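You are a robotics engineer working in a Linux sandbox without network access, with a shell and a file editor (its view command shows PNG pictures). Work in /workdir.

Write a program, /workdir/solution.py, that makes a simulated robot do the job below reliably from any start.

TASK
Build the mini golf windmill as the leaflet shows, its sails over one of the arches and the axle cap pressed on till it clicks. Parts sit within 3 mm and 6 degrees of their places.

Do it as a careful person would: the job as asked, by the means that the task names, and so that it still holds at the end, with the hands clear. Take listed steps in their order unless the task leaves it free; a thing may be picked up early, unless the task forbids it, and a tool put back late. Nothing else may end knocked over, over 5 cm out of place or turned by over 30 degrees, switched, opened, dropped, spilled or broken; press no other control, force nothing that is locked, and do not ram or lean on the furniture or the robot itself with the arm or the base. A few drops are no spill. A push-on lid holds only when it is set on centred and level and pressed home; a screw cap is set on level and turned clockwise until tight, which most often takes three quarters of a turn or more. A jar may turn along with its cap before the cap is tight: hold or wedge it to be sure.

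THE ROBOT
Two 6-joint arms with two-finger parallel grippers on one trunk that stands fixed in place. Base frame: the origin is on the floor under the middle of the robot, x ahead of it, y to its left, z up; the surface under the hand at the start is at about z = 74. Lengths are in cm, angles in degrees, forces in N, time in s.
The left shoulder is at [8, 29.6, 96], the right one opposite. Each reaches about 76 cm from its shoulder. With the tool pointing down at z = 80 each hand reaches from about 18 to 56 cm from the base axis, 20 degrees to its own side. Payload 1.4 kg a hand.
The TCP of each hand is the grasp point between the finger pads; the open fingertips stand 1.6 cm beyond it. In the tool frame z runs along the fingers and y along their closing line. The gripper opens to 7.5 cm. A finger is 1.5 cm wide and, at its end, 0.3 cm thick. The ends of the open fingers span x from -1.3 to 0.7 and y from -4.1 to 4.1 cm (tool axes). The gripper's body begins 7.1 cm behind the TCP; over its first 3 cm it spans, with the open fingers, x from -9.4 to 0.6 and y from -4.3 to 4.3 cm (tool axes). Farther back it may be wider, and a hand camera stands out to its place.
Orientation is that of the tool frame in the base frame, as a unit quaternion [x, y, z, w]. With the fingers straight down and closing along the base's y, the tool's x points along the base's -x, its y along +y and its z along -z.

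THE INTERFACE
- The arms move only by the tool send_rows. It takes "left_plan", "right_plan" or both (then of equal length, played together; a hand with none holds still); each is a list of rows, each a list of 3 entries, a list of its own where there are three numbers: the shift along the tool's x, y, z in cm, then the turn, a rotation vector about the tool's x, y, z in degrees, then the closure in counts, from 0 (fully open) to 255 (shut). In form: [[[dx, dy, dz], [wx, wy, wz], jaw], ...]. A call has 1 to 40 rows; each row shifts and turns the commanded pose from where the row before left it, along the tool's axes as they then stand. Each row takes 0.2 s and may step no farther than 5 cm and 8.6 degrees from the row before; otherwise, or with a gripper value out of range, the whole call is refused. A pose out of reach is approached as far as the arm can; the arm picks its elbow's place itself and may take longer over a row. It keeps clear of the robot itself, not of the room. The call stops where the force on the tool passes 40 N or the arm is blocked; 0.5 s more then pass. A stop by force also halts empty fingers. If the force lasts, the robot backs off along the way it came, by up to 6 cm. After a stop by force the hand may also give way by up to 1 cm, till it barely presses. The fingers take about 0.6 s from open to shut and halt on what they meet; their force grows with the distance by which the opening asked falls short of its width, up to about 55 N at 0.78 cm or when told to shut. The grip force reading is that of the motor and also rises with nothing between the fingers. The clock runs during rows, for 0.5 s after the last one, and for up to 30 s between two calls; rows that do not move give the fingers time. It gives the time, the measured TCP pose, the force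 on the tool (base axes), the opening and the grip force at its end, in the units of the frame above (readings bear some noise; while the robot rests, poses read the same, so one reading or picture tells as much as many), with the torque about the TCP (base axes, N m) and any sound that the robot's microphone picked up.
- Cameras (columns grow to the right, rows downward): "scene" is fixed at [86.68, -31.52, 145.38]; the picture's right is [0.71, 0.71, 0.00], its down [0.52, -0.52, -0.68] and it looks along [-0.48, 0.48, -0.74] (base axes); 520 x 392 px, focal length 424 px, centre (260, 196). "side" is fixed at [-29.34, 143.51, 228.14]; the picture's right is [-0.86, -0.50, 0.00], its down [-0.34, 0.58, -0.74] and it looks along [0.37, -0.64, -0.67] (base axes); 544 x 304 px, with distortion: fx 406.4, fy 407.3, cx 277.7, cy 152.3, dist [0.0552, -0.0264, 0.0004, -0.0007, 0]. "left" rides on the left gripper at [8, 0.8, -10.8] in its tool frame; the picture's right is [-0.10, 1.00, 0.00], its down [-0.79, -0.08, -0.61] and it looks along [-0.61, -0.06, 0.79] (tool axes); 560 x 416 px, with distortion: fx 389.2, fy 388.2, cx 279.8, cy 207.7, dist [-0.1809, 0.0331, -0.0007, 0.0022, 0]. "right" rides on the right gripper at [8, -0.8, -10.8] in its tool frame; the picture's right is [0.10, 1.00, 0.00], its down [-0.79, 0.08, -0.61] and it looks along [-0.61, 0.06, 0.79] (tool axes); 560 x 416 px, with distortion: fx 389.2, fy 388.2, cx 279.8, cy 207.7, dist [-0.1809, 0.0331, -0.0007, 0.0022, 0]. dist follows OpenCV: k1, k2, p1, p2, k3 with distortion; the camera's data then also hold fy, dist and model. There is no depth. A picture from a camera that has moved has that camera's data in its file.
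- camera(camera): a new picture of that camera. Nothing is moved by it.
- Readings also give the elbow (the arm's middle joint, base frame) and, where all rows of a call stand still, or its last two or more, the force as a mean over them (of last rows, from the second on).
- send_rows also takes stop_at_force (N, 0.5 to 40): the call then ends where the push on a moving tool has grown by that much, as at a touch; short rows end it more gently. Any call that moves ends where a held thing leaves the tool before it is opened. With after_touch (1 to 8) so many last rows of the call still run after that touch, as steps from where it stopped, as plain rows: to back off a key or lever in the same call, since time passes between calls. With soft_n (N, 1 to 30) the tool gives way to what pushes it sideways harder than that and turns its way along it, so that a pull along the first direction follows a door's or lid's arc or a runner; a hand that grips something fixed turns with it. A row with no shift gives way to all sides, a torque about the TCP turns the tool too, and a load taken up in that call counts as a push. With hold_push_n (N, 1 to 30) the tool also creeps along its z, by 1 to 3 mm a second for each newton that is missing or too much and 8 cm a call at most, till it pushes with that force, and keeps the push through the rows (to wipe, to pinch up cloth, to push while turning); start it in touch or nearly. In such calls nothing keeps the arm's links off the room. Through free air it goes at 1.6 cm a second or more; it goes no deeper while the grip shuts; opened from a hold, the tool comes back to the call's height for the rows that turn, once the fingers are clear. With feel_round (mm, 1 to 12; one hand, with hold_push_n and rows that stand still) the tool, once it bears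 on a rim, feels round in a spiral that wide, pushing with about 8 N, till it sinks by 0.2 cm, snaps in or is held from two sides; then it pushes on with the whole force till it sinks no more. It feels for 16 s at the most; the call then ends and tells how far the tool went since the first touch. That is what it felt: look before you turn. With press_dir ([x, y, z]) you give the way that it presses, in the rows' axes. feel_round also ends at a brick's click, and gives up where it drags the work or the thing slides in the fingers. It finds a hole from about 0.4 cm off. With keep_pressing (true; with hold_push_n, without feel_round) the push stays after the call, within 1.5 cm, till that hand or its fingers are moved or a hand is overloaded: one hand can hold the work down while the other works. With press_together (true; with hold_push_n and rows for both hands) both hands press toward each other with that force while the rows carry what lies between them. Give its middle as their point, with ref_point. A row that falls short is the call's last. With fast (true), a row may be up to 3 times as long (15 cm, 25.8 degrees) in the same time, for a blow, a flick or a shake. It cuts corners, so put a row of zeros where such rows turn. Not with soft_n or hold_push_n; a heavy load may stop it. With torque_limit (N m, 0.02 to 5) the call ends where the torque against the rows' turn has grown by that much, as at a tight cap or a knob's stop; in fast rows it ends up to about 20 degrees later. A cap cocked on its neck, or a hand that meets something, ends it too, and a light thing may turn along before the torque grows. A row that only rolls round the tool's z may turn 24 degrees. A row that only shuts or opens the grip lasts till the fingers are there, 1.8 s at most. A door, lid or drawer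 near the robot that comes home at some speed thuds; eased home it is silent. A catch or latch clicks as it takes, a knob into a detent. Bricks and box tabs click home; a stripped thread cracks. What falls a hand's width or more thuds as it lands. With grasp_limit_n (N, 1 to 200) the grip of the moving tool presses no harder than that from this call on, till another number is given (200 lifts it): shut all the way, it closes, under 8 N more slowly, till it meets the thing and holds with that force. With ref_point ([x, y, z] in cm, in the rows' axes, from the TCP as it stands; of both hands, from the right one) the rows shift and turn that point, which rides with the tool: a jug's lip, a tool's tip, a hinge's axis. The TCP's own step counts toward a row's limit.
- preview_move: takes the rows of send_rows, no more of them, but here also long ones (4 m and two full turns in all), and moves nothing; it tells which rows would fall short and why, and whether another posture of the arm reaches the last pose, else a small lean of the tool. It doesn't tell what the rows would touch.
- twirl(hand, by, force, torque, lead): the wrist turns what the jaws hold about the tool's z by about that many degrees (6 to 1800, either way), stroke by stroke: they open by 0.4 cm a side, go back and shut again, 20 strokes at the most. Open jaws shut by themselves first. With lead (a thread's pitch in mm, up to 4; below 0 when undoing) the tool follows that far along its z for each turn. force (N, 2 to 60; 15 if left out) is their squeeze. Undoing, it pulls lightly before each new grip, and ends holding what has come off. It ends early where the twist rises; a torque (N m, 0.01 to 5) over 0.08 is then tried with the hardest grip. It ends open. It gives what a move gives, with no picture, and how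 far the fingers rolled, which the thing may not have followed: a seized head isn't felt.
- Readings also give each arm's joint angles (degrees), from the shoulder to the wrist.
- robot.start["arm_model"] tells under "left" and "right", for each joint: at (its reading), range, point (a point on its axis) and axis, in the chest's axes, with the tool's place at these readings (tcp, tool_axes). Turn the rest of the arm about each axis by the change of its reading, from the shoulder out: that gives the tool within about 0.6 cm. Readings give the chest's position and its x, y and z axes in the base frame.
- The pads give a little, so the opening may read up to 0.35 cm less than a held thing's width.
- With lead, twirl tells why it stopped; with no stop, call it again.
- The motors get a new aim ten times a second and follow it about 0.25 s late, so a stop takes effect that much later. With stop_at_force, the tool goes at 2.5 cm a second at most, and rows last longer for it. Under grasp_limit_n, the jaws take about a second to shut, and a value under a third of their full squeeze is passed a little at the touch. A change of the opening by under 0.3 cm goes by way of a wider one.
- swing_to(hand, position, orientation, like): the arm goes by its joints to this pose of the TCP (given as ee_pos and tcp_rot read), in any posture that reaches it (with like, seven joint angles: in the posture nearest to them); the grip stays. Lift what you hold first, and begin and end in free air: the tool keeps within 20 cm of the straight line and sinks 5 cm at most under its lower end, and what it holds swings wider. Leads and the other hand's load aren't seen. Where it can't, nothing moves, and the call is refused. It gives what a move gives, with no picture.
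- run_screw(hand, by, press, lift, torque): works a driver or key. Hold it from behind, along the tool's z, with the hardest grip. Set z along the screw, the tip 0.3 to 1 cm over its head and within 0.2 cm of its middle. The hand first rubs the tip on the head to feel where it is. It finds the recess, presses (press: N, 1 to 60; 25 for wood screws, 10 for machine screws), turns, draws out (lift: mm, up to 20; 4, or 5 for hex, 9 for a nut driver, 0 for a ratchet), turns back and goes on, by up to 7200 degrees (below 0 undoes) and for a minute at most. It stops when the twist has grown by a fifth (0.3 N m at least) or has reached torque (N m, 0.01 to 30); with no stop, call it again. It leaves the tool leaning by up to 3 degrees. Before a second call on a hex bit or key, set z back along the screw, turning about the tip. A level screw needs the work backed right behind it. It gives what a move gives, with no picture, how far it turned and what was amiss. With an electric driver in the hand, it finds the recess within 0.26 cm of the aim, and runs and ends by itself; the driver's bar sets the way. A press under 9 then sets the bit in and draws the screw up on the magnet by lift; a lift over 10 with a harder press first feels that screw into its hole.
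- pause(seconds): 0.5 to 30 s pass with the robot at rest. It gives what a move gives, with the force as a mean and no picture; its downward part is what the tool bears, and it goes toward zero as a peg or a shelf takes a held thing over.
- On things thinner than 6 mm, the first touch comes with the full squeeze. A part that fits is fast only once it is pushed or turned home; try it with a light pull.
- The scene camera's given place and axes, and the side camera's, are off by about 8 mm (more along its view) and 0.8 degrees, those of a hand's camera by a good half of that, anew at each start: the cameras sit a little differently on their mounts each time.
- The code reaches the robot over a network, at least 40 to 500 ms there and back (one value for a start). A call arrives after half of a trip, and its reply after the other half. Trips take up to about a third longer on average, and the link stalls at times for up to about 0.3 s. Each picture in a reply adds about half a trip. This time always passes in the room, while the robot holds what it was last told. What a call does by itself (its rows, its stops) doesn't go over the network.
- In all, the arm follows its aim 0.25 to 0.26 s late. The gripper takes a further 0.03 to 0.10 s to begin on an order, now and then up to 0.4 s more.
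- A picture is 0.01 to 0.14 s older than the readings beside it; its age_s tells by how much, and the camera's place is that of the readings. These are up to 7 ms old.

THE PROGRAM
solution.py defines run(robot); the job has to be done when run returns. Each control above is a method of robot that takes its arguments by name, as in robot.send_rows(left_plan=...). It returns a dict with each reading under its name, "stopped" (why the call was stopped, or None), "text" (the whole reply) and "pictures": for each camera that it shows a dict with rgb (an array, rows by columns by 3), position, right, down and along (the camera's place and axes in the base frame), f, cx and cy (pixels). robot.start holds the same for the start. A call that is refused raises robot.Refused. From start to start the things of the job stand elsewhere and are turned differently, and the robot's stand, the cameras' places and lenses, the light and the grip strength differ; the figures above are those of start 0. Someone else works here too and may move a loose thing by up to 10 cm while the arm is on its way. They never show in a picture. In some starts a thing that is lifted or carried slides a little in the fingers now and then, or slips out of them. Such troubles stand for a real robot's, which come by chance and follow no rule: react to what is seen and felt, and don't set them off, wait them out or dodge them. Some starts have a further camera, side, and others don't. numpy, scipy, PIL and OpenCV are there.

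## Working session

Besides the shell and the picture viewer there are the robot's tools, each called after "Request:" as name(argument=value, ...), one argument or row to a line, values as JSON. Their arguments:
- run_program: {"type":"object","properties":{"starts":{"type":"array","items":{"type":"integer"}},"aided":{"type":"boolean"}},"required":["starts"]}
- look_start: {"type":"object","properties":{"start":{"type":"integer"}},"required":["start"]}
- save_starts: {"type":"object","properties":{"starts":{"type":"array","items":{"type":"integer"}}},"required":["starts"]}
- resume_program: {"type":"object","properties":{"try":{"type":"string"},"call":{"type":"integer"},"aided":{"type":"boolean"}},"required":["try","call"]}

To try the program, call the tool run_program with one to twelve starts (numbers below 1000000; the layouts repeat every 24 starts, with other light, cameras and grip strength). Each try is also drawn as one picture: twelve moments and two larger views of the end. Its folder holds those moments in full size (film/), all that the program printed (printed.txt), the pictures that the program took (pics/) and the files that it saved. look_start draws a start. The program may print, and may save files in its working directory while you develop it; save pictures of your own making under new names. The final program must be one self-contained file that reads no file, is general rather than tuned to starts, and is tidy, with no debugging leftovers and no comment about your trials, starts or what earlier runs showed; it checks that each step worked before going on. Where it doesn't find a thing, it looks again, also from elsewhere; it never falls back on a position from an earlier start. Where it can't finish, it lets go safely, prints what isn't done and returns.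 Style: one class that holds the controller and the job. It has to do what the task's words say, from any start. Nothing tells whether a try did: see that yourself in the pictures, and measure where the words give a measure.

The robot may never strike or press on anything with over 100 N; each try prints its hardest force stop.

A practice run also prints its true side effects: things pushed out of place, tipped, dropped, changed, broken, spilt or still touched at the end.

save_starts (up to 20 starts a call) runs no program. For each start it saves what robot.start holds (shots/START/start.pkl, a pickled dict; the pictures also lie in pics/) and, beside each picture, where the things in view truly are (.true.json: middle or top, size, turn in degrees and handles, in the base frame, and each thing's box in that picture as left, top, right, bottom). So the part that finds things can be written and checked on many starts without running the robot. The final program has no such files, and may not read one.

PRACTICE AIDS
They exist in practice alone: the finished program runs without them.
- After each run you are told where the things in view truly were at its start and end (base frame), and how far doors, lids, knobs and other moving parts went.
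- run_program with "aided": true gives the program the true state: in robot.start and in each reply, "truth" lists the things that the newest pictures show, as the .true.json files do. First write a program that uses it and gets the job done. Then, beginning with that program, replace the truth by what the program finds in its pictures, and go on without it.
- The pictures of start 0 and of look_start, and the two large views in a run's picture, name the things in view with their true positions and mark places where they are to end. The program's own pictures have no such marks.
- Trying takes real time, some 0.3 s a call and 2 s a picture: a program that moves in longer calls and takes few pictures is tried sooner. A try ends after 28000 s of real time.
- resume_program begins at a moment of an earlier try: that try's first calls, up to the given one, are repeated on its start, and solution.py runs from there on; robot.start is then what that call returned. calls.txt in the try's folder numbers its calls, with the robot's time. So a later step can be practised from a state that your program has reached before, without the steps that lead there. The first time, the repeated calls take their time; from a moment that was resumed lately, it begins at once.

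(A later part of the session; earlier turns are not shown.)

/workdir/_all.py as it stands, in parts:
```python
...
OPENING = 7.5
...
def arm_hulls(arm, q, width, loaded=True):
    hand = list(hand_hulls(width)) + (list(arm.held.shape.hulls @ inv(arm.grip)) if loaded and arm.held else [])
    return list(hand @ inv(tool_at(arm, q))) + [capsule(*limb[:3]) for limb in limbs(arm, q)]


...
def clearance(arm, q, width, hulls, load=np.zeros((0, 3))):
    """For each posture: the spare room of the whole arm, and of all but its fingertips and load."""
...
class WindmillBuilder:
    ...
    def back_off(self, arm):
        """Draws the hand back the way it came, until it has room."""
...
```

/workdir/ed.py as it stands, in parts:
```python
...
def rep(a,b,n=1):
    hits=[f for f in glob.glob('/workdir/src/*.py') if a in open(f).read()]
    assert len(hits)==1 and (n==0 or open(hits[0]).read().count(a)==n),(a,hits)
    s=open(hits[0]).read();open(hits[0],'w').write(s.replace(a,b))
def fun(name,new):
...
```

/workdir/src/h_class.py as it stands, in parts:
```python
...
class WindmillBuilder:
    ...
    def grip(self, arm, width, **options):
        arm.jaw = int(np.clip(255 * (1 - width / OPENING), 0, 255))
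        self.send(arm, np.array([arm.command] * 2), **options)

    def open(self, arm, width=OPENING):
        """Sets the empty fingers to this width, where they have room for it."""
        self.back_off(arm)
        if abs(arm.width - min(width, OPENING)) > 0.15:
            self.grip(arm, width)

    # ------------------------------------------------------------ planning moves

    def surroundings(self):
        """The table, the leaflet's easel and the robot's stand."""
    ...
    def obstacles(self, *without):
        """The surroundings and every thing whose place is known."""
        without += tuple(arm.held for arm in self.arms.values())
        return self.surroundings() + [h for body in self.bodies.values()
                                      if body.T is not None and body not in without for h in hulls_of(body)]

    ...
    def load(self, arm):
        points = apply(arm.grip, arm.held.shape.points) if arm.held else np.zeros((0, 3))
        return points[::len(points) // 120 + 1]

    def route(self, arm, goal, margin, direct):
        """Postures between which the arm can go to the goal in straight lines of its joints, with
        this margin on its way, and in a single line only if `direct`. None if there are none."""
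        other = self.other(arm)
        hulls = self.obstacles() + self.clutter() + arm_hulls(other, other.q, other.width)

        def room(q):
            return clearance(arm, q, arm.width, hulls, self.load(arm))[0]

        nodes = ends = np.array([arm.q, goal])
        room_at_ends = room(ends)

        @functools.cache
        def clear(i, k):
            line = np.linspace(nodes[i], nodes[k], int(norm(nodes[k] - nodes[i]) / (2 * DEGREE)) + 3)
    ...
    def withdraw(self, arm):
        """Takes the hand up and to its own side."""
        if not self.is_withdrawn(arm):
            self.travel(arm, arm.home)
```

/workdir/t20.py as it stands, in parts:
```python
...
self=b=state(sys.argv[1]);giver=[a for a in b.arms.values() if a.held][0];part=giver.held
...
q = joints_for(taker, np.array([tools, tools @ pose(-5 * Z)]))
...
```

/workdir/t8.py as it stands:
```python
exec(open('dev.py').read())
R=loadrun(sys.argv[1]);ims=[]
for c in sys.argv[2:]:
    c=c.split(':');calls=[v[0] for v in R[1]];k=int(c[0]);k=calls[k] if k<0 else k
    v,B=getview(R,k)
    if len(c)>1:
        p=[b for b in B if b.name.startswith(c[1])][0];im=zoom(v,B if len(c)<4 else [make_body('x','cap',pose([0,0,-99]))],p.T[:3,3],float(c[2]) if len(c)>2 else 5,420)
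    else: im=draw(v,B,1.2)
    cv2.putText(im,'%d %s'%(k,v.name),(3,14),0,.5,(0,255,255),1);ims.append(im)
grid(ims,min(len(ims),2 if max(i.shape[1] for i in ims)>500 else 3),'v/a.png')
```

View /workdir/v/a.png

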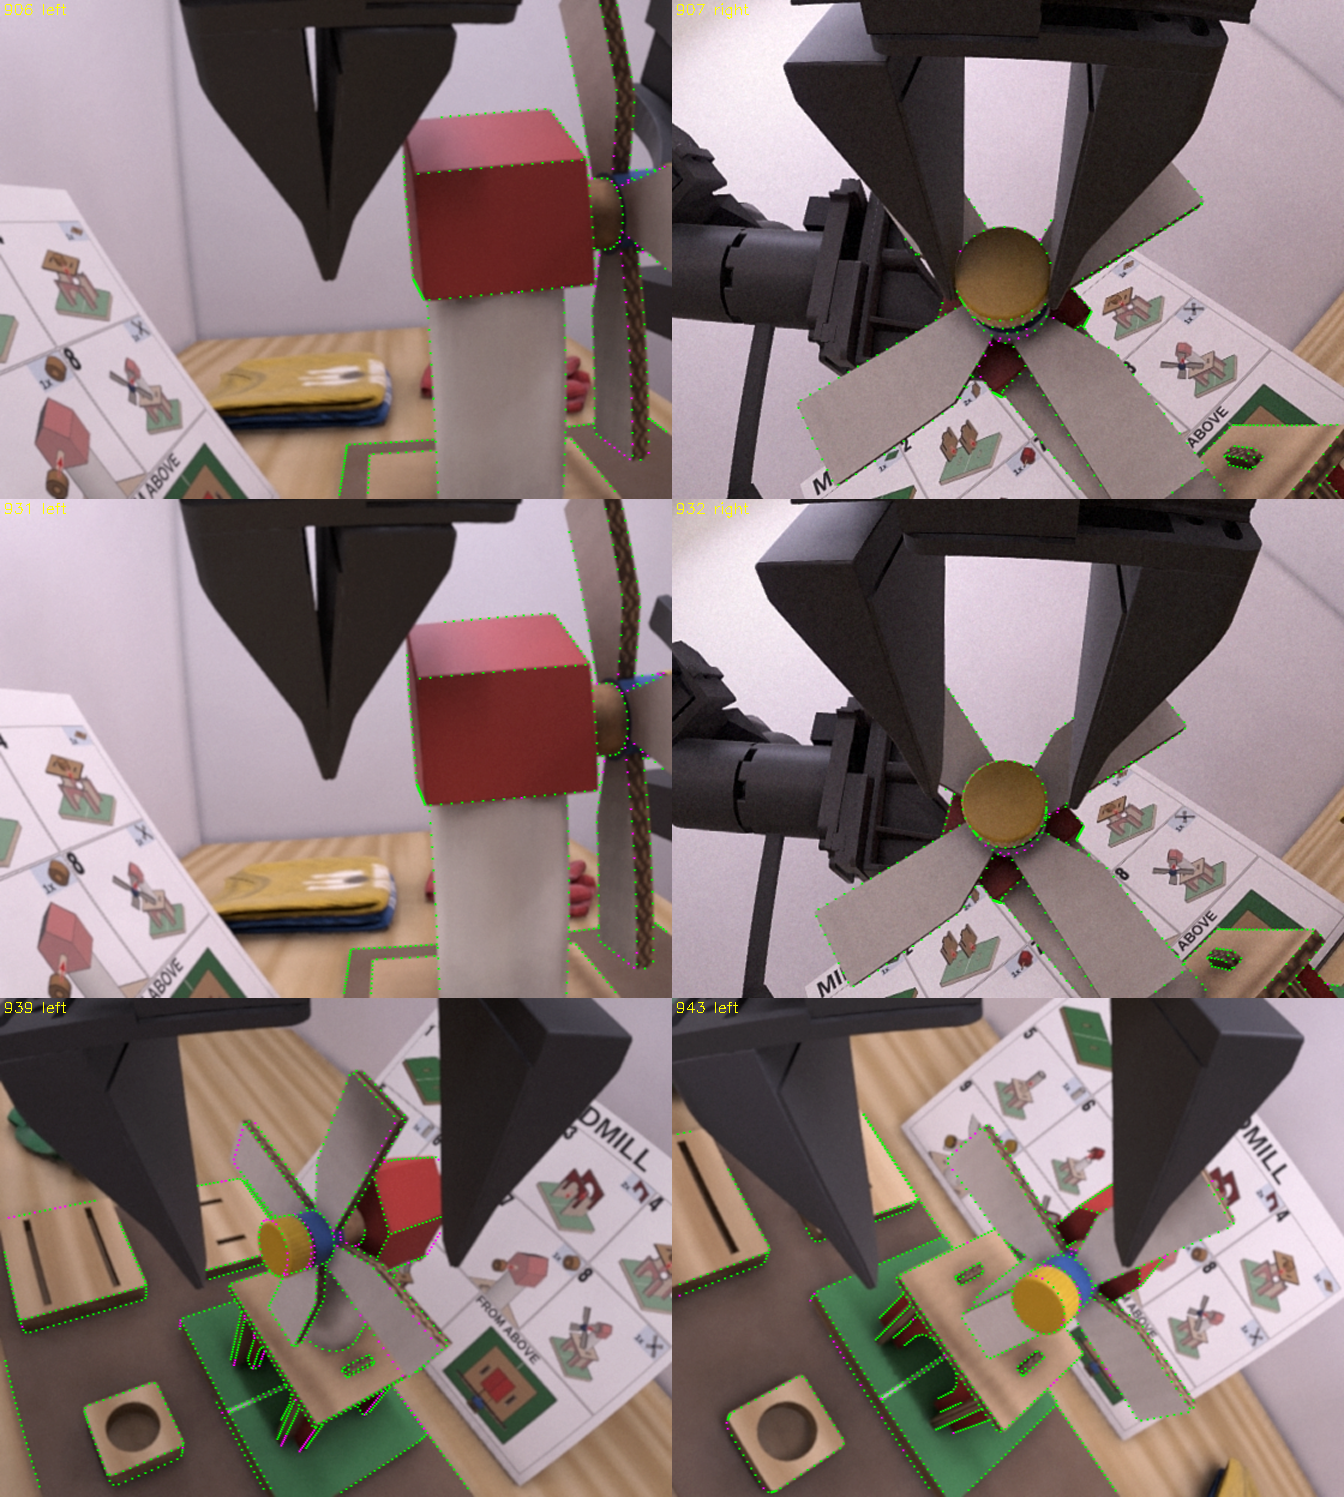

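```bash
cd /workdir; python3 t8.py 040_start149 792 801 819 835; cat src/e_arm.py
```

```text
# ---------------------------------------------------------------- the arms

JOINTS = [0, 1, 3, 4, 5, 6]  # the readings' entries that move
JOINT_AXES = np.array([Z, Y, Y, Y, X, Z])
STIFFNESS = np.array([320.0, 320, 320, 40, 40, 40])  # N m per radian
FRICTION = np.radians([0, 0, 0, 0.75, 0.55, 0.55])  # how far a turning wrist joint trails its command
OPENING = 7.5
PAD = np.array([-0.1, 0, 0.75])  # the middle of the fingertips, in the tool frame

# A finger's cross-sections: tool z, back and front x, and thickness.
FINGER = np.array([[-8, -9.4, 0.9, 2.4], [-6, -9.4, 0.9, 2.4], [-5.3, -6.4, 0.9, 2.3],
                   [-3.4, -4.75, 0.9, 1.45], [-1.5, -2.95, 0.9, 0.62], [0, -1.65, 0.88, 0.42],
                   [1.12, -0.71, 0.86, 0.3], [1.56, 0.45, 0.6, 0.25]])
# The fingers' outlines as the hand's camera sees them, with y counted from the pad.
FINGER_TIP = [[-0.71, -0.03, 1.12], [0.55, 0.03, 1.54], [0.86, 0.16, 1.15], [0.89, 0.62, -1.56]]
FINGER_LINES = (np.array([[-5.24, 0.23, -4.04]] + FINGER_TIP + [[0.91, 2.31, -5.66]]),
                np.array([[-4.71, 0.19, -3.36]] + FINGER_TIP + [[0.82, 2.23, -5.22]]))
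PALM = ((-9.4, 0.9), (-4.5, 4.5), (-10.1, -6.2))


def finger_shape(side, width):
    return make_shape([wire((line + Y * width / 2) * [1, s, 1], np.array([-0.3, s * (0.5 + width / 2), -3]),
                            "finger", unit(X - Z)) for line, s in zip(FINGER_LINES, (-side, side))], 0.15)


def finger_points(levels, width):
    """Points round both fingers' cross-sections at these levels: (finger, level, point, 3)."""
    back, front, thick = (np.interp(levels, FINGER[:, 0], column) for column in FINGER.T[1:])
    one = np.array([[x, width / 2 + y, levels] for x in (back, (back + front) / 2, front)
                    for y in (0 * thick, thick)]).transpose(2, 0, 1)
    return np.array([one, one * [1, -1, 1]])


def make_arm(start, name):
    """An arm's chain from the robot's own model, with its errors still unknown."""
    model = start["arm_model"][name]
    at, limits, points, axes = (np.array(model[key], float)[JOINTS]
                                for key in ("at", "range", "point", "axis"))
    sign = np.sign(axes[0, 2])
    scale, zero = DEGREE * np.array([sign, 1, 1, 1, sign, sign]), np.array([0, 0, 0, 0, 90, 0])
    arm = Record(name=name, side=-sign, limits=np.sort((limits.T - zero) * scale, 0),
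                 links=np.zeros((7, 3)), motors=(at - zero) * scale,
                 home=np.radians([-10 * sign, -5, 100, 62, 0, 0]))
    points[0, 2] = points[1, 2]
    points[4:] = points[4] + axes[4] * ((points[5] - points[4]) @ axes[4])
    steps = np.diff(np.vstack([np.zeros(3), points, model["tcp"]]), axis=0)
    turns = np.concatenate([[EYE], frames(arm, arm.motors)[:6, :3, :3]])
    arm.links = np.einsum("ni,nij->nj", steps, turns)
    arm.chest = pose(start["chest position"], axes_of(*start["chest axes"]))
    tool = pose(start[name + "_ee_pos"], arm.chest[:3, :3] @ axes_of(*model["tool_axes"]))
    arm.told_mount = inv(tool) @ camera_pose(start["pictures"][name])
    # What is estimated: four kinds of joint error, the chest's pose in the world, the camera's mount.
    arm.errors, arm.base, arm.mount = np.zeros(24), arm.chest, arm.told_mount
    arm.cov = block_diag(np.diag(ERROR_SPREAD ** 2), spread([1.8, 1.8, 0.5], [0.7, 0.9, 1]),
                         spread([0.3, 0.3, 0.6], 0.35, arm.mount))
    arm.command, arm.in_step, arm.jaw, arm.width = arm.motors, False, 0, OPENING
    arm.held, arm.grip, arm.way_out, arm.calibrations, arm.lead = None, None, None, 0, np.zeros(6)
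    return arm


def frames(arm, q):
    """The poses of the six links and the tool in the chest's frame: (..., 7, 4, 4)."""
    steps = pose(arm.links, rot(np.concatenate([JOINT_AXES * q[..., None], 0 * q[..., None, :3]], -2)))
    return np.stack(list(itertools.accumulate(np.moveaxis(steps, -3, 0), np.matmul)), -3)


def tool_at(arm, q):
    return arm.base @ frames(arm, q)[..., 6, :, :]


def solve(arm, T):
    """Joint angles that put the tool at T in the chest's frame; not a number where none do."""
    x, z = T[..., :3, 0], T[..., :3, 2]
    wrist = T[..., :3, 3] - T[..., :3, :3] @ arm.links[6] - arm.links[0]
    swing = np.arctan2(wrist[..., 1], wrist[..., 0])
    c, s = np.cos(swing), np.sin(swing)

    def in_plane(v):
        return v[..., 2] + 1j * (v[..., 0] * c + v[..., 1] * s)

    _, shoulder, upper, fore, hand = (link[2] + 1j * link[0] for link in arm.links[:5])
    down = np.exp(1j * np.angle(in_plane(z)))
    reach = in_plane(wrist) - shoulder - hand * down
    cosine = (abs(reach) ** 2 - abs(upper) ** 2 - abs(fore) ** 2) / (2 * abs(upper) * abs(fore))
    elbow = np.arccos(np.where(abs(cosine) < 1, cosine, np.nan)) - np.angle(fore / upper)
    lift = np.angle(reach) - np.angle(upper + fore * np.exp(1j * elbow))
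    pitch = np.angle(down * np.exp(-1j * (lift + elbow)))
    sway = np.arctan2(z[..., 0] * s - z[..., 1] * c, abs(in_plane(z)))
    roll = np.arctan2((x[..., 1] * c - x[..., 0] * s) / np.cos(sway), (in_plane(x) / down).imag)
    return np.stack([swing, lift, elbow, pitch, sway, roll], -1)


def joints_for(arm, T):
    return solve(arm, inv(arm.base) @ T)


def joint_effects(links, point):
    """The nudge of a pose at this point for a turn of each joint: (..., 6, 6)."""
    axes = np.einsum("...nij,nj->...ni", links[..., :6, :3, :3], JOINT_AXES)
    levers = point[..., None, :] - links[..., :6, :3, 3]
    return np.concatenate([np.cross(axes, levers), axes], -1).swapaxes(-1, -2)


def jacobian(arm, point):
    """The joints' effects, in the world, on this point of the tool as it now stands."""
    return joint_effects(arm.base @ frames(arm, arm.q), apply(arm.tool, point))


# A joint's true angle differs from its motor's by an offset, a sag per N m of weight, a play that
# follows the weight's sign, and a rest that holds only near the present posture.
ERROR_SPREAD = np.radians([[0.6, 0.7, 0.8, 2.2, 1.8, 2.6], [0.06, 0.06, 0.06, 0.3, 0.3, 0.3],
                           [0.1, 0.1, 0.1, 0.25, 0.25, 0.25], [0.1] * 6]).ravel()
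ZEROED = np.radians([0, 10, 90, 80, 0, 0])  # here the offsets turn the tool but do not shift it
LINK_WEIGHTS = np.array([0, 13.7, 9.8, 4.4, 3.9, 6.9])  # N


def weight_torques(links):
    """The torque of the arm's own weight on each joint, in N m."""
    P, hand = np.moveaxis(links[..., :3, 3], -2, 0), links[..., 5, :3, 2]
    centres = [P[0], (P[1] + P[2]) / 2, (P[2] + P[3]) / 2, 0.3 * P[3] + 0.7 * P[4],
               P[5] + 3.5 * hand, P[5] + 7.6 * hand]
    borne = np.triu(np.tile(LINK_WEIGHTS, (6, 1)))
    levers = borne @ np.stack(centres, -2) - borne.sum(1)[:, None] * links[..., :6, :3, 3]
    return np.einsum("...nij,nj,...ni->...n", links[..., :6, :3, :3], JOINT_AXES, np.cross(levers, -Z)) / 100


def error_terms(arm, motors):
    """How the true joint angles follow each of the joint errors: (..., 6, 24)."""
    links, metres = frames(arm, motors), np.repeat([[0.01], [1]], 3, axis=0)
    J, at_zero = (metres * joint_effects(chain, chain[..., 6, :3, 3]) for chain in (links, frames(arm, ZEROED)))
    undone = (J.swapaxes(-1, -2) @ inv(J @ J.swapaxes(-1, -2) + 1e-4 * np.eye(6)))[..., :3] @ at_zero[:3]
    torques = weight_torques(links)[..., None] * np.eye(6)
    return np.concatenate([np.eye(6) - undone, torques, np.tanh(torques / 0.1), np.eye(6) + 0 * torques], -1)


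def motors_for(arm, q):
    """The motors' angles that give these true ones, and by how much they miss them."""
    motors = q
    for _ in range(6):
        miss = motors + error_terms(arm, motors) @ arm.errors - q
        motors = motors - miss
    return motors, norm(miss, axis=-1)


def set_motors(arm, motors):
    """Takes over a reading of the motors and reckons where the arm truly is."""
    keep = np.exp(-norm(motors - arm.motors) / (25 * DEGREE))
    fade = np.r_[np.ones(18), np.full(6, keep), np.ones(12)]
    arm.cov = arm.cov * np.outer(fade, fade) + np.diag(1 - fade ** 2) * ERROR_SPREAD[-1] ** 2
    arm.errors = arm.errors * fade[:24]
    arm.motors, arm.q = motors, motors + error_terms(arm, motors) @ arm.errors
    arm.tool = tool_at(arm, arm.q)
    if arm.held:
        arm.held.T = arm.tool @ arm.grip


def camera_terms(arm):
    """How the hand camera's pose follows each of the things that are estimated."""
    lever = np.cross(EYE, (arm.tool @ arm.mount - arm.base)[:3, 3]).T
    return np.hstack([jacobian(arm, arm.mount[:3, 3]) @ error_terms(arm, arm.motors),
                      np.block([[EYE, lever], [0 * EYE, EYE]]), np.kron(np.eye(2), arm.tool[:3, :3])])


def learn(arm, terms, before, moved, after):
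    """Kalman step for a camera pose that a fit has moved, its covariance narrowing as given."""
    gain = arm.cov @ terms.T @ inv(before)
    step = gain @ moved
    arm.cov = arm.cov - gain @ (before - after) @ gain.T
    arm.errors = arm.errors + step[:24]
    arm.base, arm.mount = nudge(arm.base, step[24:30]), nudge(arm.mount, step[30:])
    set_motors(arm, arm.motors)


def loosen(arm):
    """Allows that the arm is farther from its reckoned pose than usual."""
    arm.cov[18:24, 18:24] += np.eye(6) * (0.4 * DEGREE) ** 2


def take_up(arm, change):
    """What to add to a change of the commands, so that friction doesn't swallow its beginning."""
    return 0.85 * (FRICTION * np.sign(change) - arm.lead) * np.minimum(1, abs(change) / (0.25 * DEGREE))


def limbs(arm, q):
    """The arm and the hand's camera as capsules in the world: ends, radius, number of samples."""
    links = arm.base @ frames(arm, q)
    camera = apply(arm.told_mount, -1.2 * Z)

    def at(link, point=np.zeros(3)):
        return links[..., link, :3, :3] @ point + links[..., link, :3, 3]

    return [(at(1), at(2), 4.5, 3), (at(2), at(2, arm.links[3] * X), 4.5, 2),
            (at(2, arm.links[3] * X), at(3), 3.5, 8), (at(3, -Y), at(3, Y), 3.8, 2),
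            (at(4), at(4, -5 * X), 3.6, 3), (at(4), at(5, 5.5 * Z), 3.3, 3),
            (at(5, 3 * Z), at(6, camera), 0.7, 7), (at(6, camera), at(6, camera + 0.1 * X), 1.8, 1)]


@functools.lru_cache
def hand_hulls(width):
    levels = finger_points(FINGER[:, 0], width)
    return np.array([hull(finger[i:i + 2].reshape(-1, 3)) for finger in levels
                     for i in range(len(FINGER) - 1)] + [box(*PALM)])


def arm_hulls(arm, q, width, loaded=True):
    hand = list(hand_hulls(width)) + (list(arm.held.shape.hulls @ inv(arm.grip)) if loaded and arm.held else [])
    return list(hand @ inv(tool_at(arm, q))) + [capsule(*limb[:3]) for limb in limbs(arm, q)]


def hand_cloud(width):
    """Points on the gripper in the tool frame, and the room that each needs."""
    fingers = finger_points(np.r_[1.56, 1.12, np.arange(0.6, -3, -0.6), np.arange(-3, -6.5, -1)], width)
    fingers = fingers.reshape(-1, 3)
    palm = list(itertools.product(np.linspace(*PALM[0], 6), np.linspace(*PALM[1], 6), PALM[2]))
    return np.vstack([fingers, palm]), np.r_[0.1 + 0.05 * (1.56 - fingers[:, 2]), np.full(len(palm), 0.6)]


def clearance(arm, q, width, hulls, load=np.zeros((0, 3))):
    """For each posture: the spare room of the whole arm, and of all but its fingertips and load."""
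    hand, needs = hand_cloud(width)
    clouds, needs = [apply(tool_at(arm, q), np.vstack([hand, load]))], [needs, np.zeros(len(load))]
    for a, b, radius, count in limbs(arm, q):
        clouds.append(np.linspace(b, a, count, endpoint=False, axis=1))
        needs.append(np.full(count, radius + 0.4))
    needs = np.concatenate(needs)
    spare = distance(np.concatenate(clouds, 1), hulls) - needs
    return spare.min(1), spare[:, needs > 0.25].min(1)


def hands_apart(grasps, widths, other_grasp, other_width):
    """The spare room between two hands on one part, for each of the first one's grasps."""
    hulls = hand_hulls(other_width + 1.2) @ inv(other_grasp)
    room = np.zeros(grasps.shape[:-2])
    for width in np.unique(widths):
        some, (hand, needs) = np.broadcast_to(widths == width, room.shape), hand_cloud(width + 1)
        room[some] = (distance(apply(grasps[some], hand), hulls) - 2 * needs).min(1)
    return room


def crowding(room):
    return np.where(room > 0, np.exp(-room.clip(0)), np.inf)


def strain(arm, q):
    """A cost that grows near the joints' limits and the stretched elbow; infinite beyond them."""
    cost, some = np.full(q.shape[:-1], np.inf), (abs(q - q.clip(*arm.limits)) < 5 * DEGREE).all(-1)
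    if some.any():
        motors, miss = motors_for(arm, q[some])
        room = np.minimum(motors - arm.limits[0], arm.limits[1] - motors) / DEGREE
        room[:, 2] = np.minimum(room[:, 2] - 15, (np.minimum(motors, q[some])[:, 2] / DEGREE - 20) / 2)
        room[:, 4] -= 12
        stretch = np.sqrt(miss / (0.2 * DEGREE))
        free = (room.min(1) > 3) & (stretch < 1)
        cost[some] = np.where(free, np.exp((3 - room.clip(3)) / 7).sum(1) + stretch, np.inf)
    return cost
```

View /workdir/v/a.png

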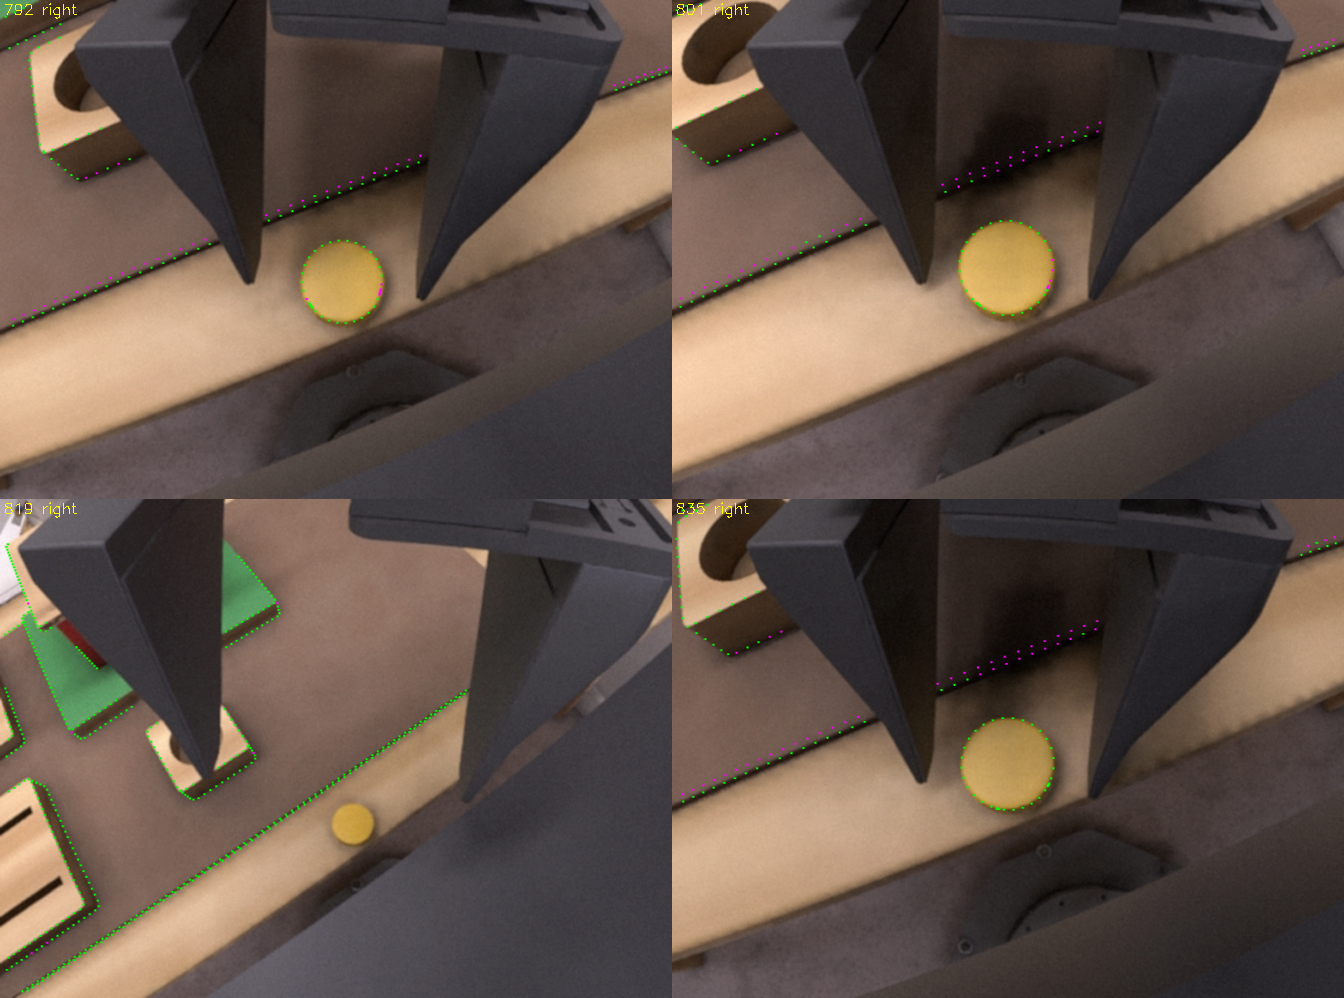

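```bash
cd /workdir; cat ed.py; python3 - <<'E'
from ed import *
fun('open','''    def open(self, arm, width=OPENING):
        """Sets the empty fingers to this width, where they have room for it."""
        self.back_off(arm)
        widths = np.linspace(arm.width, min(width, OPENING), 9)[1:]
        if abs(arm.width - widths[-1]) > 0.15:
            if any(self.room(arm, arm.q[None], each) < 0.7 for each in widths):
                self.withdraw(arm)
            self.grip(arm, width)
''')
rep('''    def route(self, arm, goal, margin, direct):''','''    def room(self, arm, q, width):
        """The spare room round the arm in each of these postures."""
        other = self.other(arm)
        return clearance(arm, q, width, self.obstacles() + arm_hulls(other, other.q, other.width), self.load(arm))[0]

    def route(self, arm, goal, margin, direct):''')
rep('''                other = self.other(arm)
                hulls = self.obstacles() + arm_hulls(other, other.q, other.width)
                room = clearance(arm, q[:count], arm.width, hulls, self.load(arm))[0]
''','''                room = self.room(arm, q[:count], arm.width)
''')
E
grep -n "def open" -A12 src/h_class.py; cat src/a_geom.py src/b_colour.py src/c_solid.py
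```

```text
import glob
def rep(a,b,n=1):
    hits=[f for f in glob.glob('/workdir/src/*.py') if a in open(f).read()]
    assert len(hits)==1 and (n==0 or open(hits[0]).read().count(a)==n),(a,hits)
    s=open(hits[0]).read();open(hits[0],'w').write(s.replace(a,b))
def fun(name,new):
    import re
    for f in glob.glob('/workdir/src/*.py'):
        s=open(f).read();m=re.search(r'^( *)(@staticmethod\n *)?def %s\('%name,s,re.M)
        if m:
            ind=m.group(1);e=re.search(r'\n\n+(?=%s[^ \n])'%(' {0,%d}'%len(ind)),s[m.end():]);end=m.end()+e.start()+1 if e else len(s.rstrip('\n'))+1
            if not new: end=m.end()+e.end() if e else len(s)
            open(f,'w').write(s[:m.start()]+new.lstrip('\n')+s[end:]);return
    raise KeyError(name)
120:    def open(self, arm, width=OPENING):
121-        """Sets the empty fingers to this width, where they have room for it."""
122-        self.back_off(arm)
123-        widths = np.linspace(arm.width, min(width, OPENING), 9)[1:]
124-        if abs(arm.width - widths[-1]) > 0.15:
125-            if any(self.room(arm, arm.q[None], each) < 0.7 for each in widths):
126-                self.withdraw(arm)
127-            self.grip(arm, width)
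128-
129-    # ------------------------------------------------------------ planning moves
130-
131-    def surroundings(self):
132-        """The table, the leaflet's easel and the robot's stand."""
"""Builds the mini golf windmill with two arms, guided by edge models fitted to the pictures.

Lengths are in cm, joint angles in radians and poses are 4 x 4 matrices. "World" is the frame of the
work board: its origin lies on the table under the board's middle, x points away from the robot.
"""
import contextlib
import functools
import itertools
import re
from types import SimpleNamespace as Record

import cv2
import numpy as np
from scipy import ndimage
from scipy.linalg import block_diag
from scipy.sparse.csgraph import dijkstra
from scipy.spatial.transform import Rotation

# ---------------------------------------------------------------- geometry

EYE = np.eye(3)
X, Y, Z = EYE
DEGREE = np.pi / 180
norm, inv = np.linalg.norm, np.linalg.inv


def unit(v):
    return v / (norm(v, axis=-1, keepdims=True) + 1e-12)


def rot(w):
    """Rotation matrices of rotation vectors."""
    return Rotation.from_rotvec(w.reshape(-1, 3)).as_matrix().reshape(w.shape + (3,))


def rotvec(T):
    return Rotation.from_matrix(T[..., :3, :3]).as_rotvec()


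def turn(axis, degrees):
    return rot(np.multiply.outer(np.radians(degrees), axis))


def axes_of(x, y, z):
    """The rotation whose axes come nearest to these."""
    u, _, v = np.linalg.svd(np.array([x, y, z], float).T)
    return u @ v


def pose(p=(0, 0, 0), R=EYE):
    T = np.zeros(np.broadcast_shapes(np.shape(p)[:-1], R.shape[:-2]) + (4, 4))
    T[..., :3, :3], T[..., :3, 3], T[..., 3, 3] = R, p, 1
    return T


def apply(T, points):
    """The points moved by one pose, or by each of many."""
    moved = np.asarray(points, float) @ T[..., :3, :3].swapaxes(-1, -2)
    return moved + (T[:3, 3] if T.ndim == 2 else T[..., None, :3, 3])


def nudge(T, d):
    """T shifted by d[:3] and turned about its own origin by d[3:], both in the outer axes."""
    return pose(T[:3, 3] + d[..., :3], rot(d[..., 3:]) @ T[:3, :3])


def gap(A, B):
    """The nudge that takes B to A."""
    return np.concatenate([A[..., :3, 3] - B[:3, 3], rotvec(A[..., :3, :3] @ B[:3, :3].T)], -1)


def shifted(T, v):
    return pose(T[..., :3, 3] + v, T[..., :3, :3])


def spread(cm, degrees, R=EYE):
    """Covariance of a nudge with these standard deviations along and about the axes of R."""
    axes = block_diag(R[:3, :3], R[:3, :3]) * np.r_[np.ones(3) * cm, np.ones(3) * np.radians(degrees)]
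    return axes @ axes.T


def limited(v, length):
    return v * min(1, length / (norm(v) + 1e-12))


def across(v, direction):
    return v - (v @ direction) * direction


FACETS = unit(np.array(sorted(itertools.product((-1.0, 0.0, 1.0), repeat=3), key=norm)[1:]))


def hull(points, margin=0.0):
    """A convex hull with 26 facets, as rows of normal and offset. The first six make a box."""
    return np.c_[FACETS, -(np.asarray(points) @ FACETS.T).max(0) - margin]


def box(xs, ys, zs):
    return hull(list(itertools.product(xs, ys, zs)))


def capsule(a, b, radius):
    T = pose(a, np.linalg.svd([b - a])[2].T)
    return hull(apply(inv(T), [a, b]), radius) @ inv(T)


def distance(points, hulls):
    """How far the points are from the nearest hull, up to 8 cm."""
    flat = np.c_[points.reshape(-1, 3), np.ones(points.size // 3)].T.copy()
    least = np.full(flat.shape[1], 8.0)
    for planes in hulls:
        near = np.flatnonzero((planes[:6] @ flat).max(0) < least)
        least[near] = np.minimum(least[near], (planes @ flat[:, near]).max(0))
    return least.reshape(points.shape[:-1])


def screened(points, eye, hulls):
    """Whether one of the hulls lies between each point and the eye."""
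    hidden = np.zeros(len(points), bool)
    for planes in hulls:
        a = planes[:, :3] @ points.T + planes[:, 3:]
        b = planes[:, :3] @ eye[:, None] + planes[:, 3:]
        if b.max() > 0:
            t = a / (a - b - 1e-9)
            hidden |= (np.where(a > b, t, 0).max(0, initial=0)
                       < np.where(a > b, 1, t).min(0, initial=1))
    return hidden


# ---------------------------------------------------------------- colours

# Mean and spread of log(red / green), log(blue / green) and log brightness, after white balance.
COLOURS = {
    "any": (0.0, 0.0, 4.5, 99.0, 99.0, 99.0),
    "green": (-0.47, -0.37, 4.76, 0.24, 0.18, 0.7),
    "board": (0.21, -0.09, 4.57, 0.13, 0.13, 0.7),
    "wood": (0.22, -0.23, 4.60, 0.17, 0.17, 0.9),
    "card": (0.26, -0.23, 4.75, 0.15, 0.16, 0.9),
    "flute": (0.27, -0.18, 4.60, 0.28, 0.22, 0.9),
    "cork": (0.29, -0.26, 4.70, 0.15, 0.16, 0.9),
    "red": (0.88, -0.06, 4.40, 0.32, 0.20, 0.9),
    "white": (0.05, 0.02, 5.40, 0.13, 0.13, 0.6),
    "grey": (0.10, -0.01, 4.95, 0.12, 0.11, 0.8),
    "blue": (-0.18, 0.38, 4.65, 0.25, 0.20, 0.8),
    "yellow": (0.26, -0.80, 4.75, 0.18, 0.28, 0.9),
    "hole": (0.25, -0.25, 3.60, 0.60, 0.60, 0.7),
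    "finger": (0.07, 0.05, 4.10, 0.17, 0.17, 0.7),
}
COLOUR_INDEX = {name: i for i, name in enumerate(COLOURS)}
COLOUR_TABLE = np.array(list(COLOURS.values()), np.float32)


def likeness(tones, colour):
    """How well tones (..., 3) match the colours with these indices, from 0 to 1."""
    row = COLOUR_TABLE[colour]
    off = (tones - row[..., :3]) / row[..., 3:]
    return np.exp(-0.5 * np.einsum("...i,...i", off, off))


# ---------------------------------------------------------------- solids

# The outline's two axes and the extrusion's axis of a prism, as columns.
ALONG = {"z": EYE, "x": np.array([Y, Z, X]).T, "y": np.array([X, Z, -Y]).T}


def rect(x, y, half_x, half_y):
    return np.array([[-1, -1], [1, -1], [1, 1], [-1, 1]]) * [half_x, half_y] + [x, y]


def circle(x, y, radius, corners=28):
    a = np.arange(corners) * 2 * np.pi / corners
    return np.c_[np.cos(a), np.sin(a)] * radius * 1.004 + [x, y]


def mirrored(right_half):
    """A counter-clockwise outline from its right half, listed from the bottom up."""
    half = np.array(right_half, float)
    return np.vstack([half, half[::-1] * [-1, 1]])


def sides_of(outline):
    """Each side's ends and outward normal, and the normal of the side before it."""
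    a = np.c_[outline, np.zeros(len(outline))]
    b = np.roll(a, -1, 0)
    normals = unit(np.cross(b - a, Z))
    return zip(a, b, normals, np.roll(normals, 1, 0))


def prism(outline, low, high, axis, ends, sides=None, marks=(), smooth=False, rims=(-1, 1)):
    """An extruded outline with the colours of its ends and sides, and marks drawn on its ends.

    A mark is (outline, colour, end), with end 1 for the high end and -1 for the low one. `rims`
    names the ends whose rims are sharp; `smooth` sides show only as an outline. An edge is stored
    as its two ends, its faces' normals, the ways into these faces, their colours, and whether it
    shows only as an outline.
    """
    sides, rows = sides or ends, []
    for a, b, normal, before in sides_of(outline):
        for end in rims:
            up = Z * (high if end > 0 else low)
            rows.append((a + up, b + up, Z * end, normal, -normal, -Z * end, ends, sides, False))
        if np.cross(before, normal)[2] > 0 or before @ normal < 0.8:
            rows.append((a + Z * low, a + Z * high, normal, before, np.cross(Z, normal),
                         np.cross(before, Z), sides, sides, smooth or before @ normal > 0.8))
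    for mark, colour, end in marks:
        up = Z * (high if end > 0 else low)
        for a, b, normal, _ in sides_of(mark):
            rows.append((a + up, b + up, Z * end, Z * end, normal, -normal, ends, colour, False))
    edges = np.array([row[:6] for row in rows]) @ ALONG[axis].T
    corners = edges[:, :2].reshape(-1, 3)
    middle = (corners.min(0) + corners.max(0)) / 2
    return Record(outline=np.array(outline, float), low=low, high=high, axes=ALONG[axis],
                  edges=edges, colours=[[COLOUR_INDEX[name] for name in row[6:8]] for row in rows],
                  only_outline=[row[8] for row in rows], middle=middle,
                  radius=norm(corners - middle, axis=1).max())


def wire(corners, inside, colour, facing):
    """Lines on the outline of a thing that lies on the side of `inside`."""
    edges = np.array([(a, b, facing, -facing, inside - a, inside - a)
                      for a, b in zip(corners, corners[1:])])
    return Record(outline=None, edges=edges, colours=[[COLOUR_INDEX[colour]] * 2] * len(edges),
                  only_outline=[False] * len(edges))


def hides(solid, points, eye):
    """Whether the prism lies between each point and the eye, all in its own frame."""
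    hidden = np.zeros(len(points), bool)
    rays, away = unit(eye - points), solid.middle - points
    near = np.flatnonzero((away * away).sum(1) - (away * rays).sum(1) ** 2 < solid.radius ** 2 + 0.1)
    if len(near) == 0:
        return hidden
    start = (points[near] + 0.03 * rays[near]) @ solid.axes
    way = eye @ solid.axes - start
    ends = np.array([solid.low + 1e-3, solid.high - 1e-3])
    t = np.clip(np.sort((ends - start[:, 2:]) / (way[:, 2:] + 1e-12)), 0, 1)
    keep = t[:, 1] > t[:, 0]
    near, start, way, t = near[keep], start[keep], way[keep], t[keep]
    a = solid.outline[None] - start[:, None, :2]
    e = np.roll(solid.outline, -1, 0) - solid.outline
    wx, wy = way[:, :1], way[:, 1:2]
    det = wx * e[:, 1] - wy * e[:, 0] + 1e-12
    on_ray = (a[..., 0] * e[:, 1] - a[..., 1] * e[:, 0]) / det
    on_side = (a[..., 0] * wy - a[..., 1] * wx) / det
    crossing = (on_side >= 0) & (on_side < 1) & (on_ray > t[:, :1])
    hidden[near] = (crossing.sum(1) % 2 == 1) | (crossing & (on_ray < t[:, 1:])).any(1)
    return hidden


def make_shape(pieces, step=0.4, hulls=None):
    """A rigid thing made of prisms, with sample points along all its edges."""
    edges = np.concatenate([p.edges for p in pieces])
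    lengths = norm(edges[:, 1] - edges[:, 0], axis=1)
    counts = np.maximum(1, np.round(lengths / step)).astype(int)
    edge = np.repeat(np.arange(len(edges)), counts)
    share = np.concatenate([(np.arange(n) + 0.5) / n for n in counts])[:, None]
    edges = edges[edge]
    points = edges[:, 0] * (1 - share) + edges[:, 1] * share
    middle = (points.min(0) + points.max(0)) / 2
    return Record(solids=[p for p in pieces if p.outline is not None], edge=edge, points=points,
                  middle=middle, radius=norm(points - middle, axis=1).max(),
                  tangents=unit(edges[:, 1] - edges[:, 0]), normals=edges[:, 2:4],
                  inwards=edges[:, 4:6], lengths=(lengths / counts)[edge],
                  colours=np.concatenate([p.colours for p in pieces])[edge],
                  only_outline=np.concatenate([p.only_outline for p in pieces])[edge],
                  hulls=np.array(hulls or [hull(p.edges[:, :2].reshape(-1, 3)) for p in pieces]))


def hulls_of(body):
    return list(body.shape.hulls @ inv(body.T))
```

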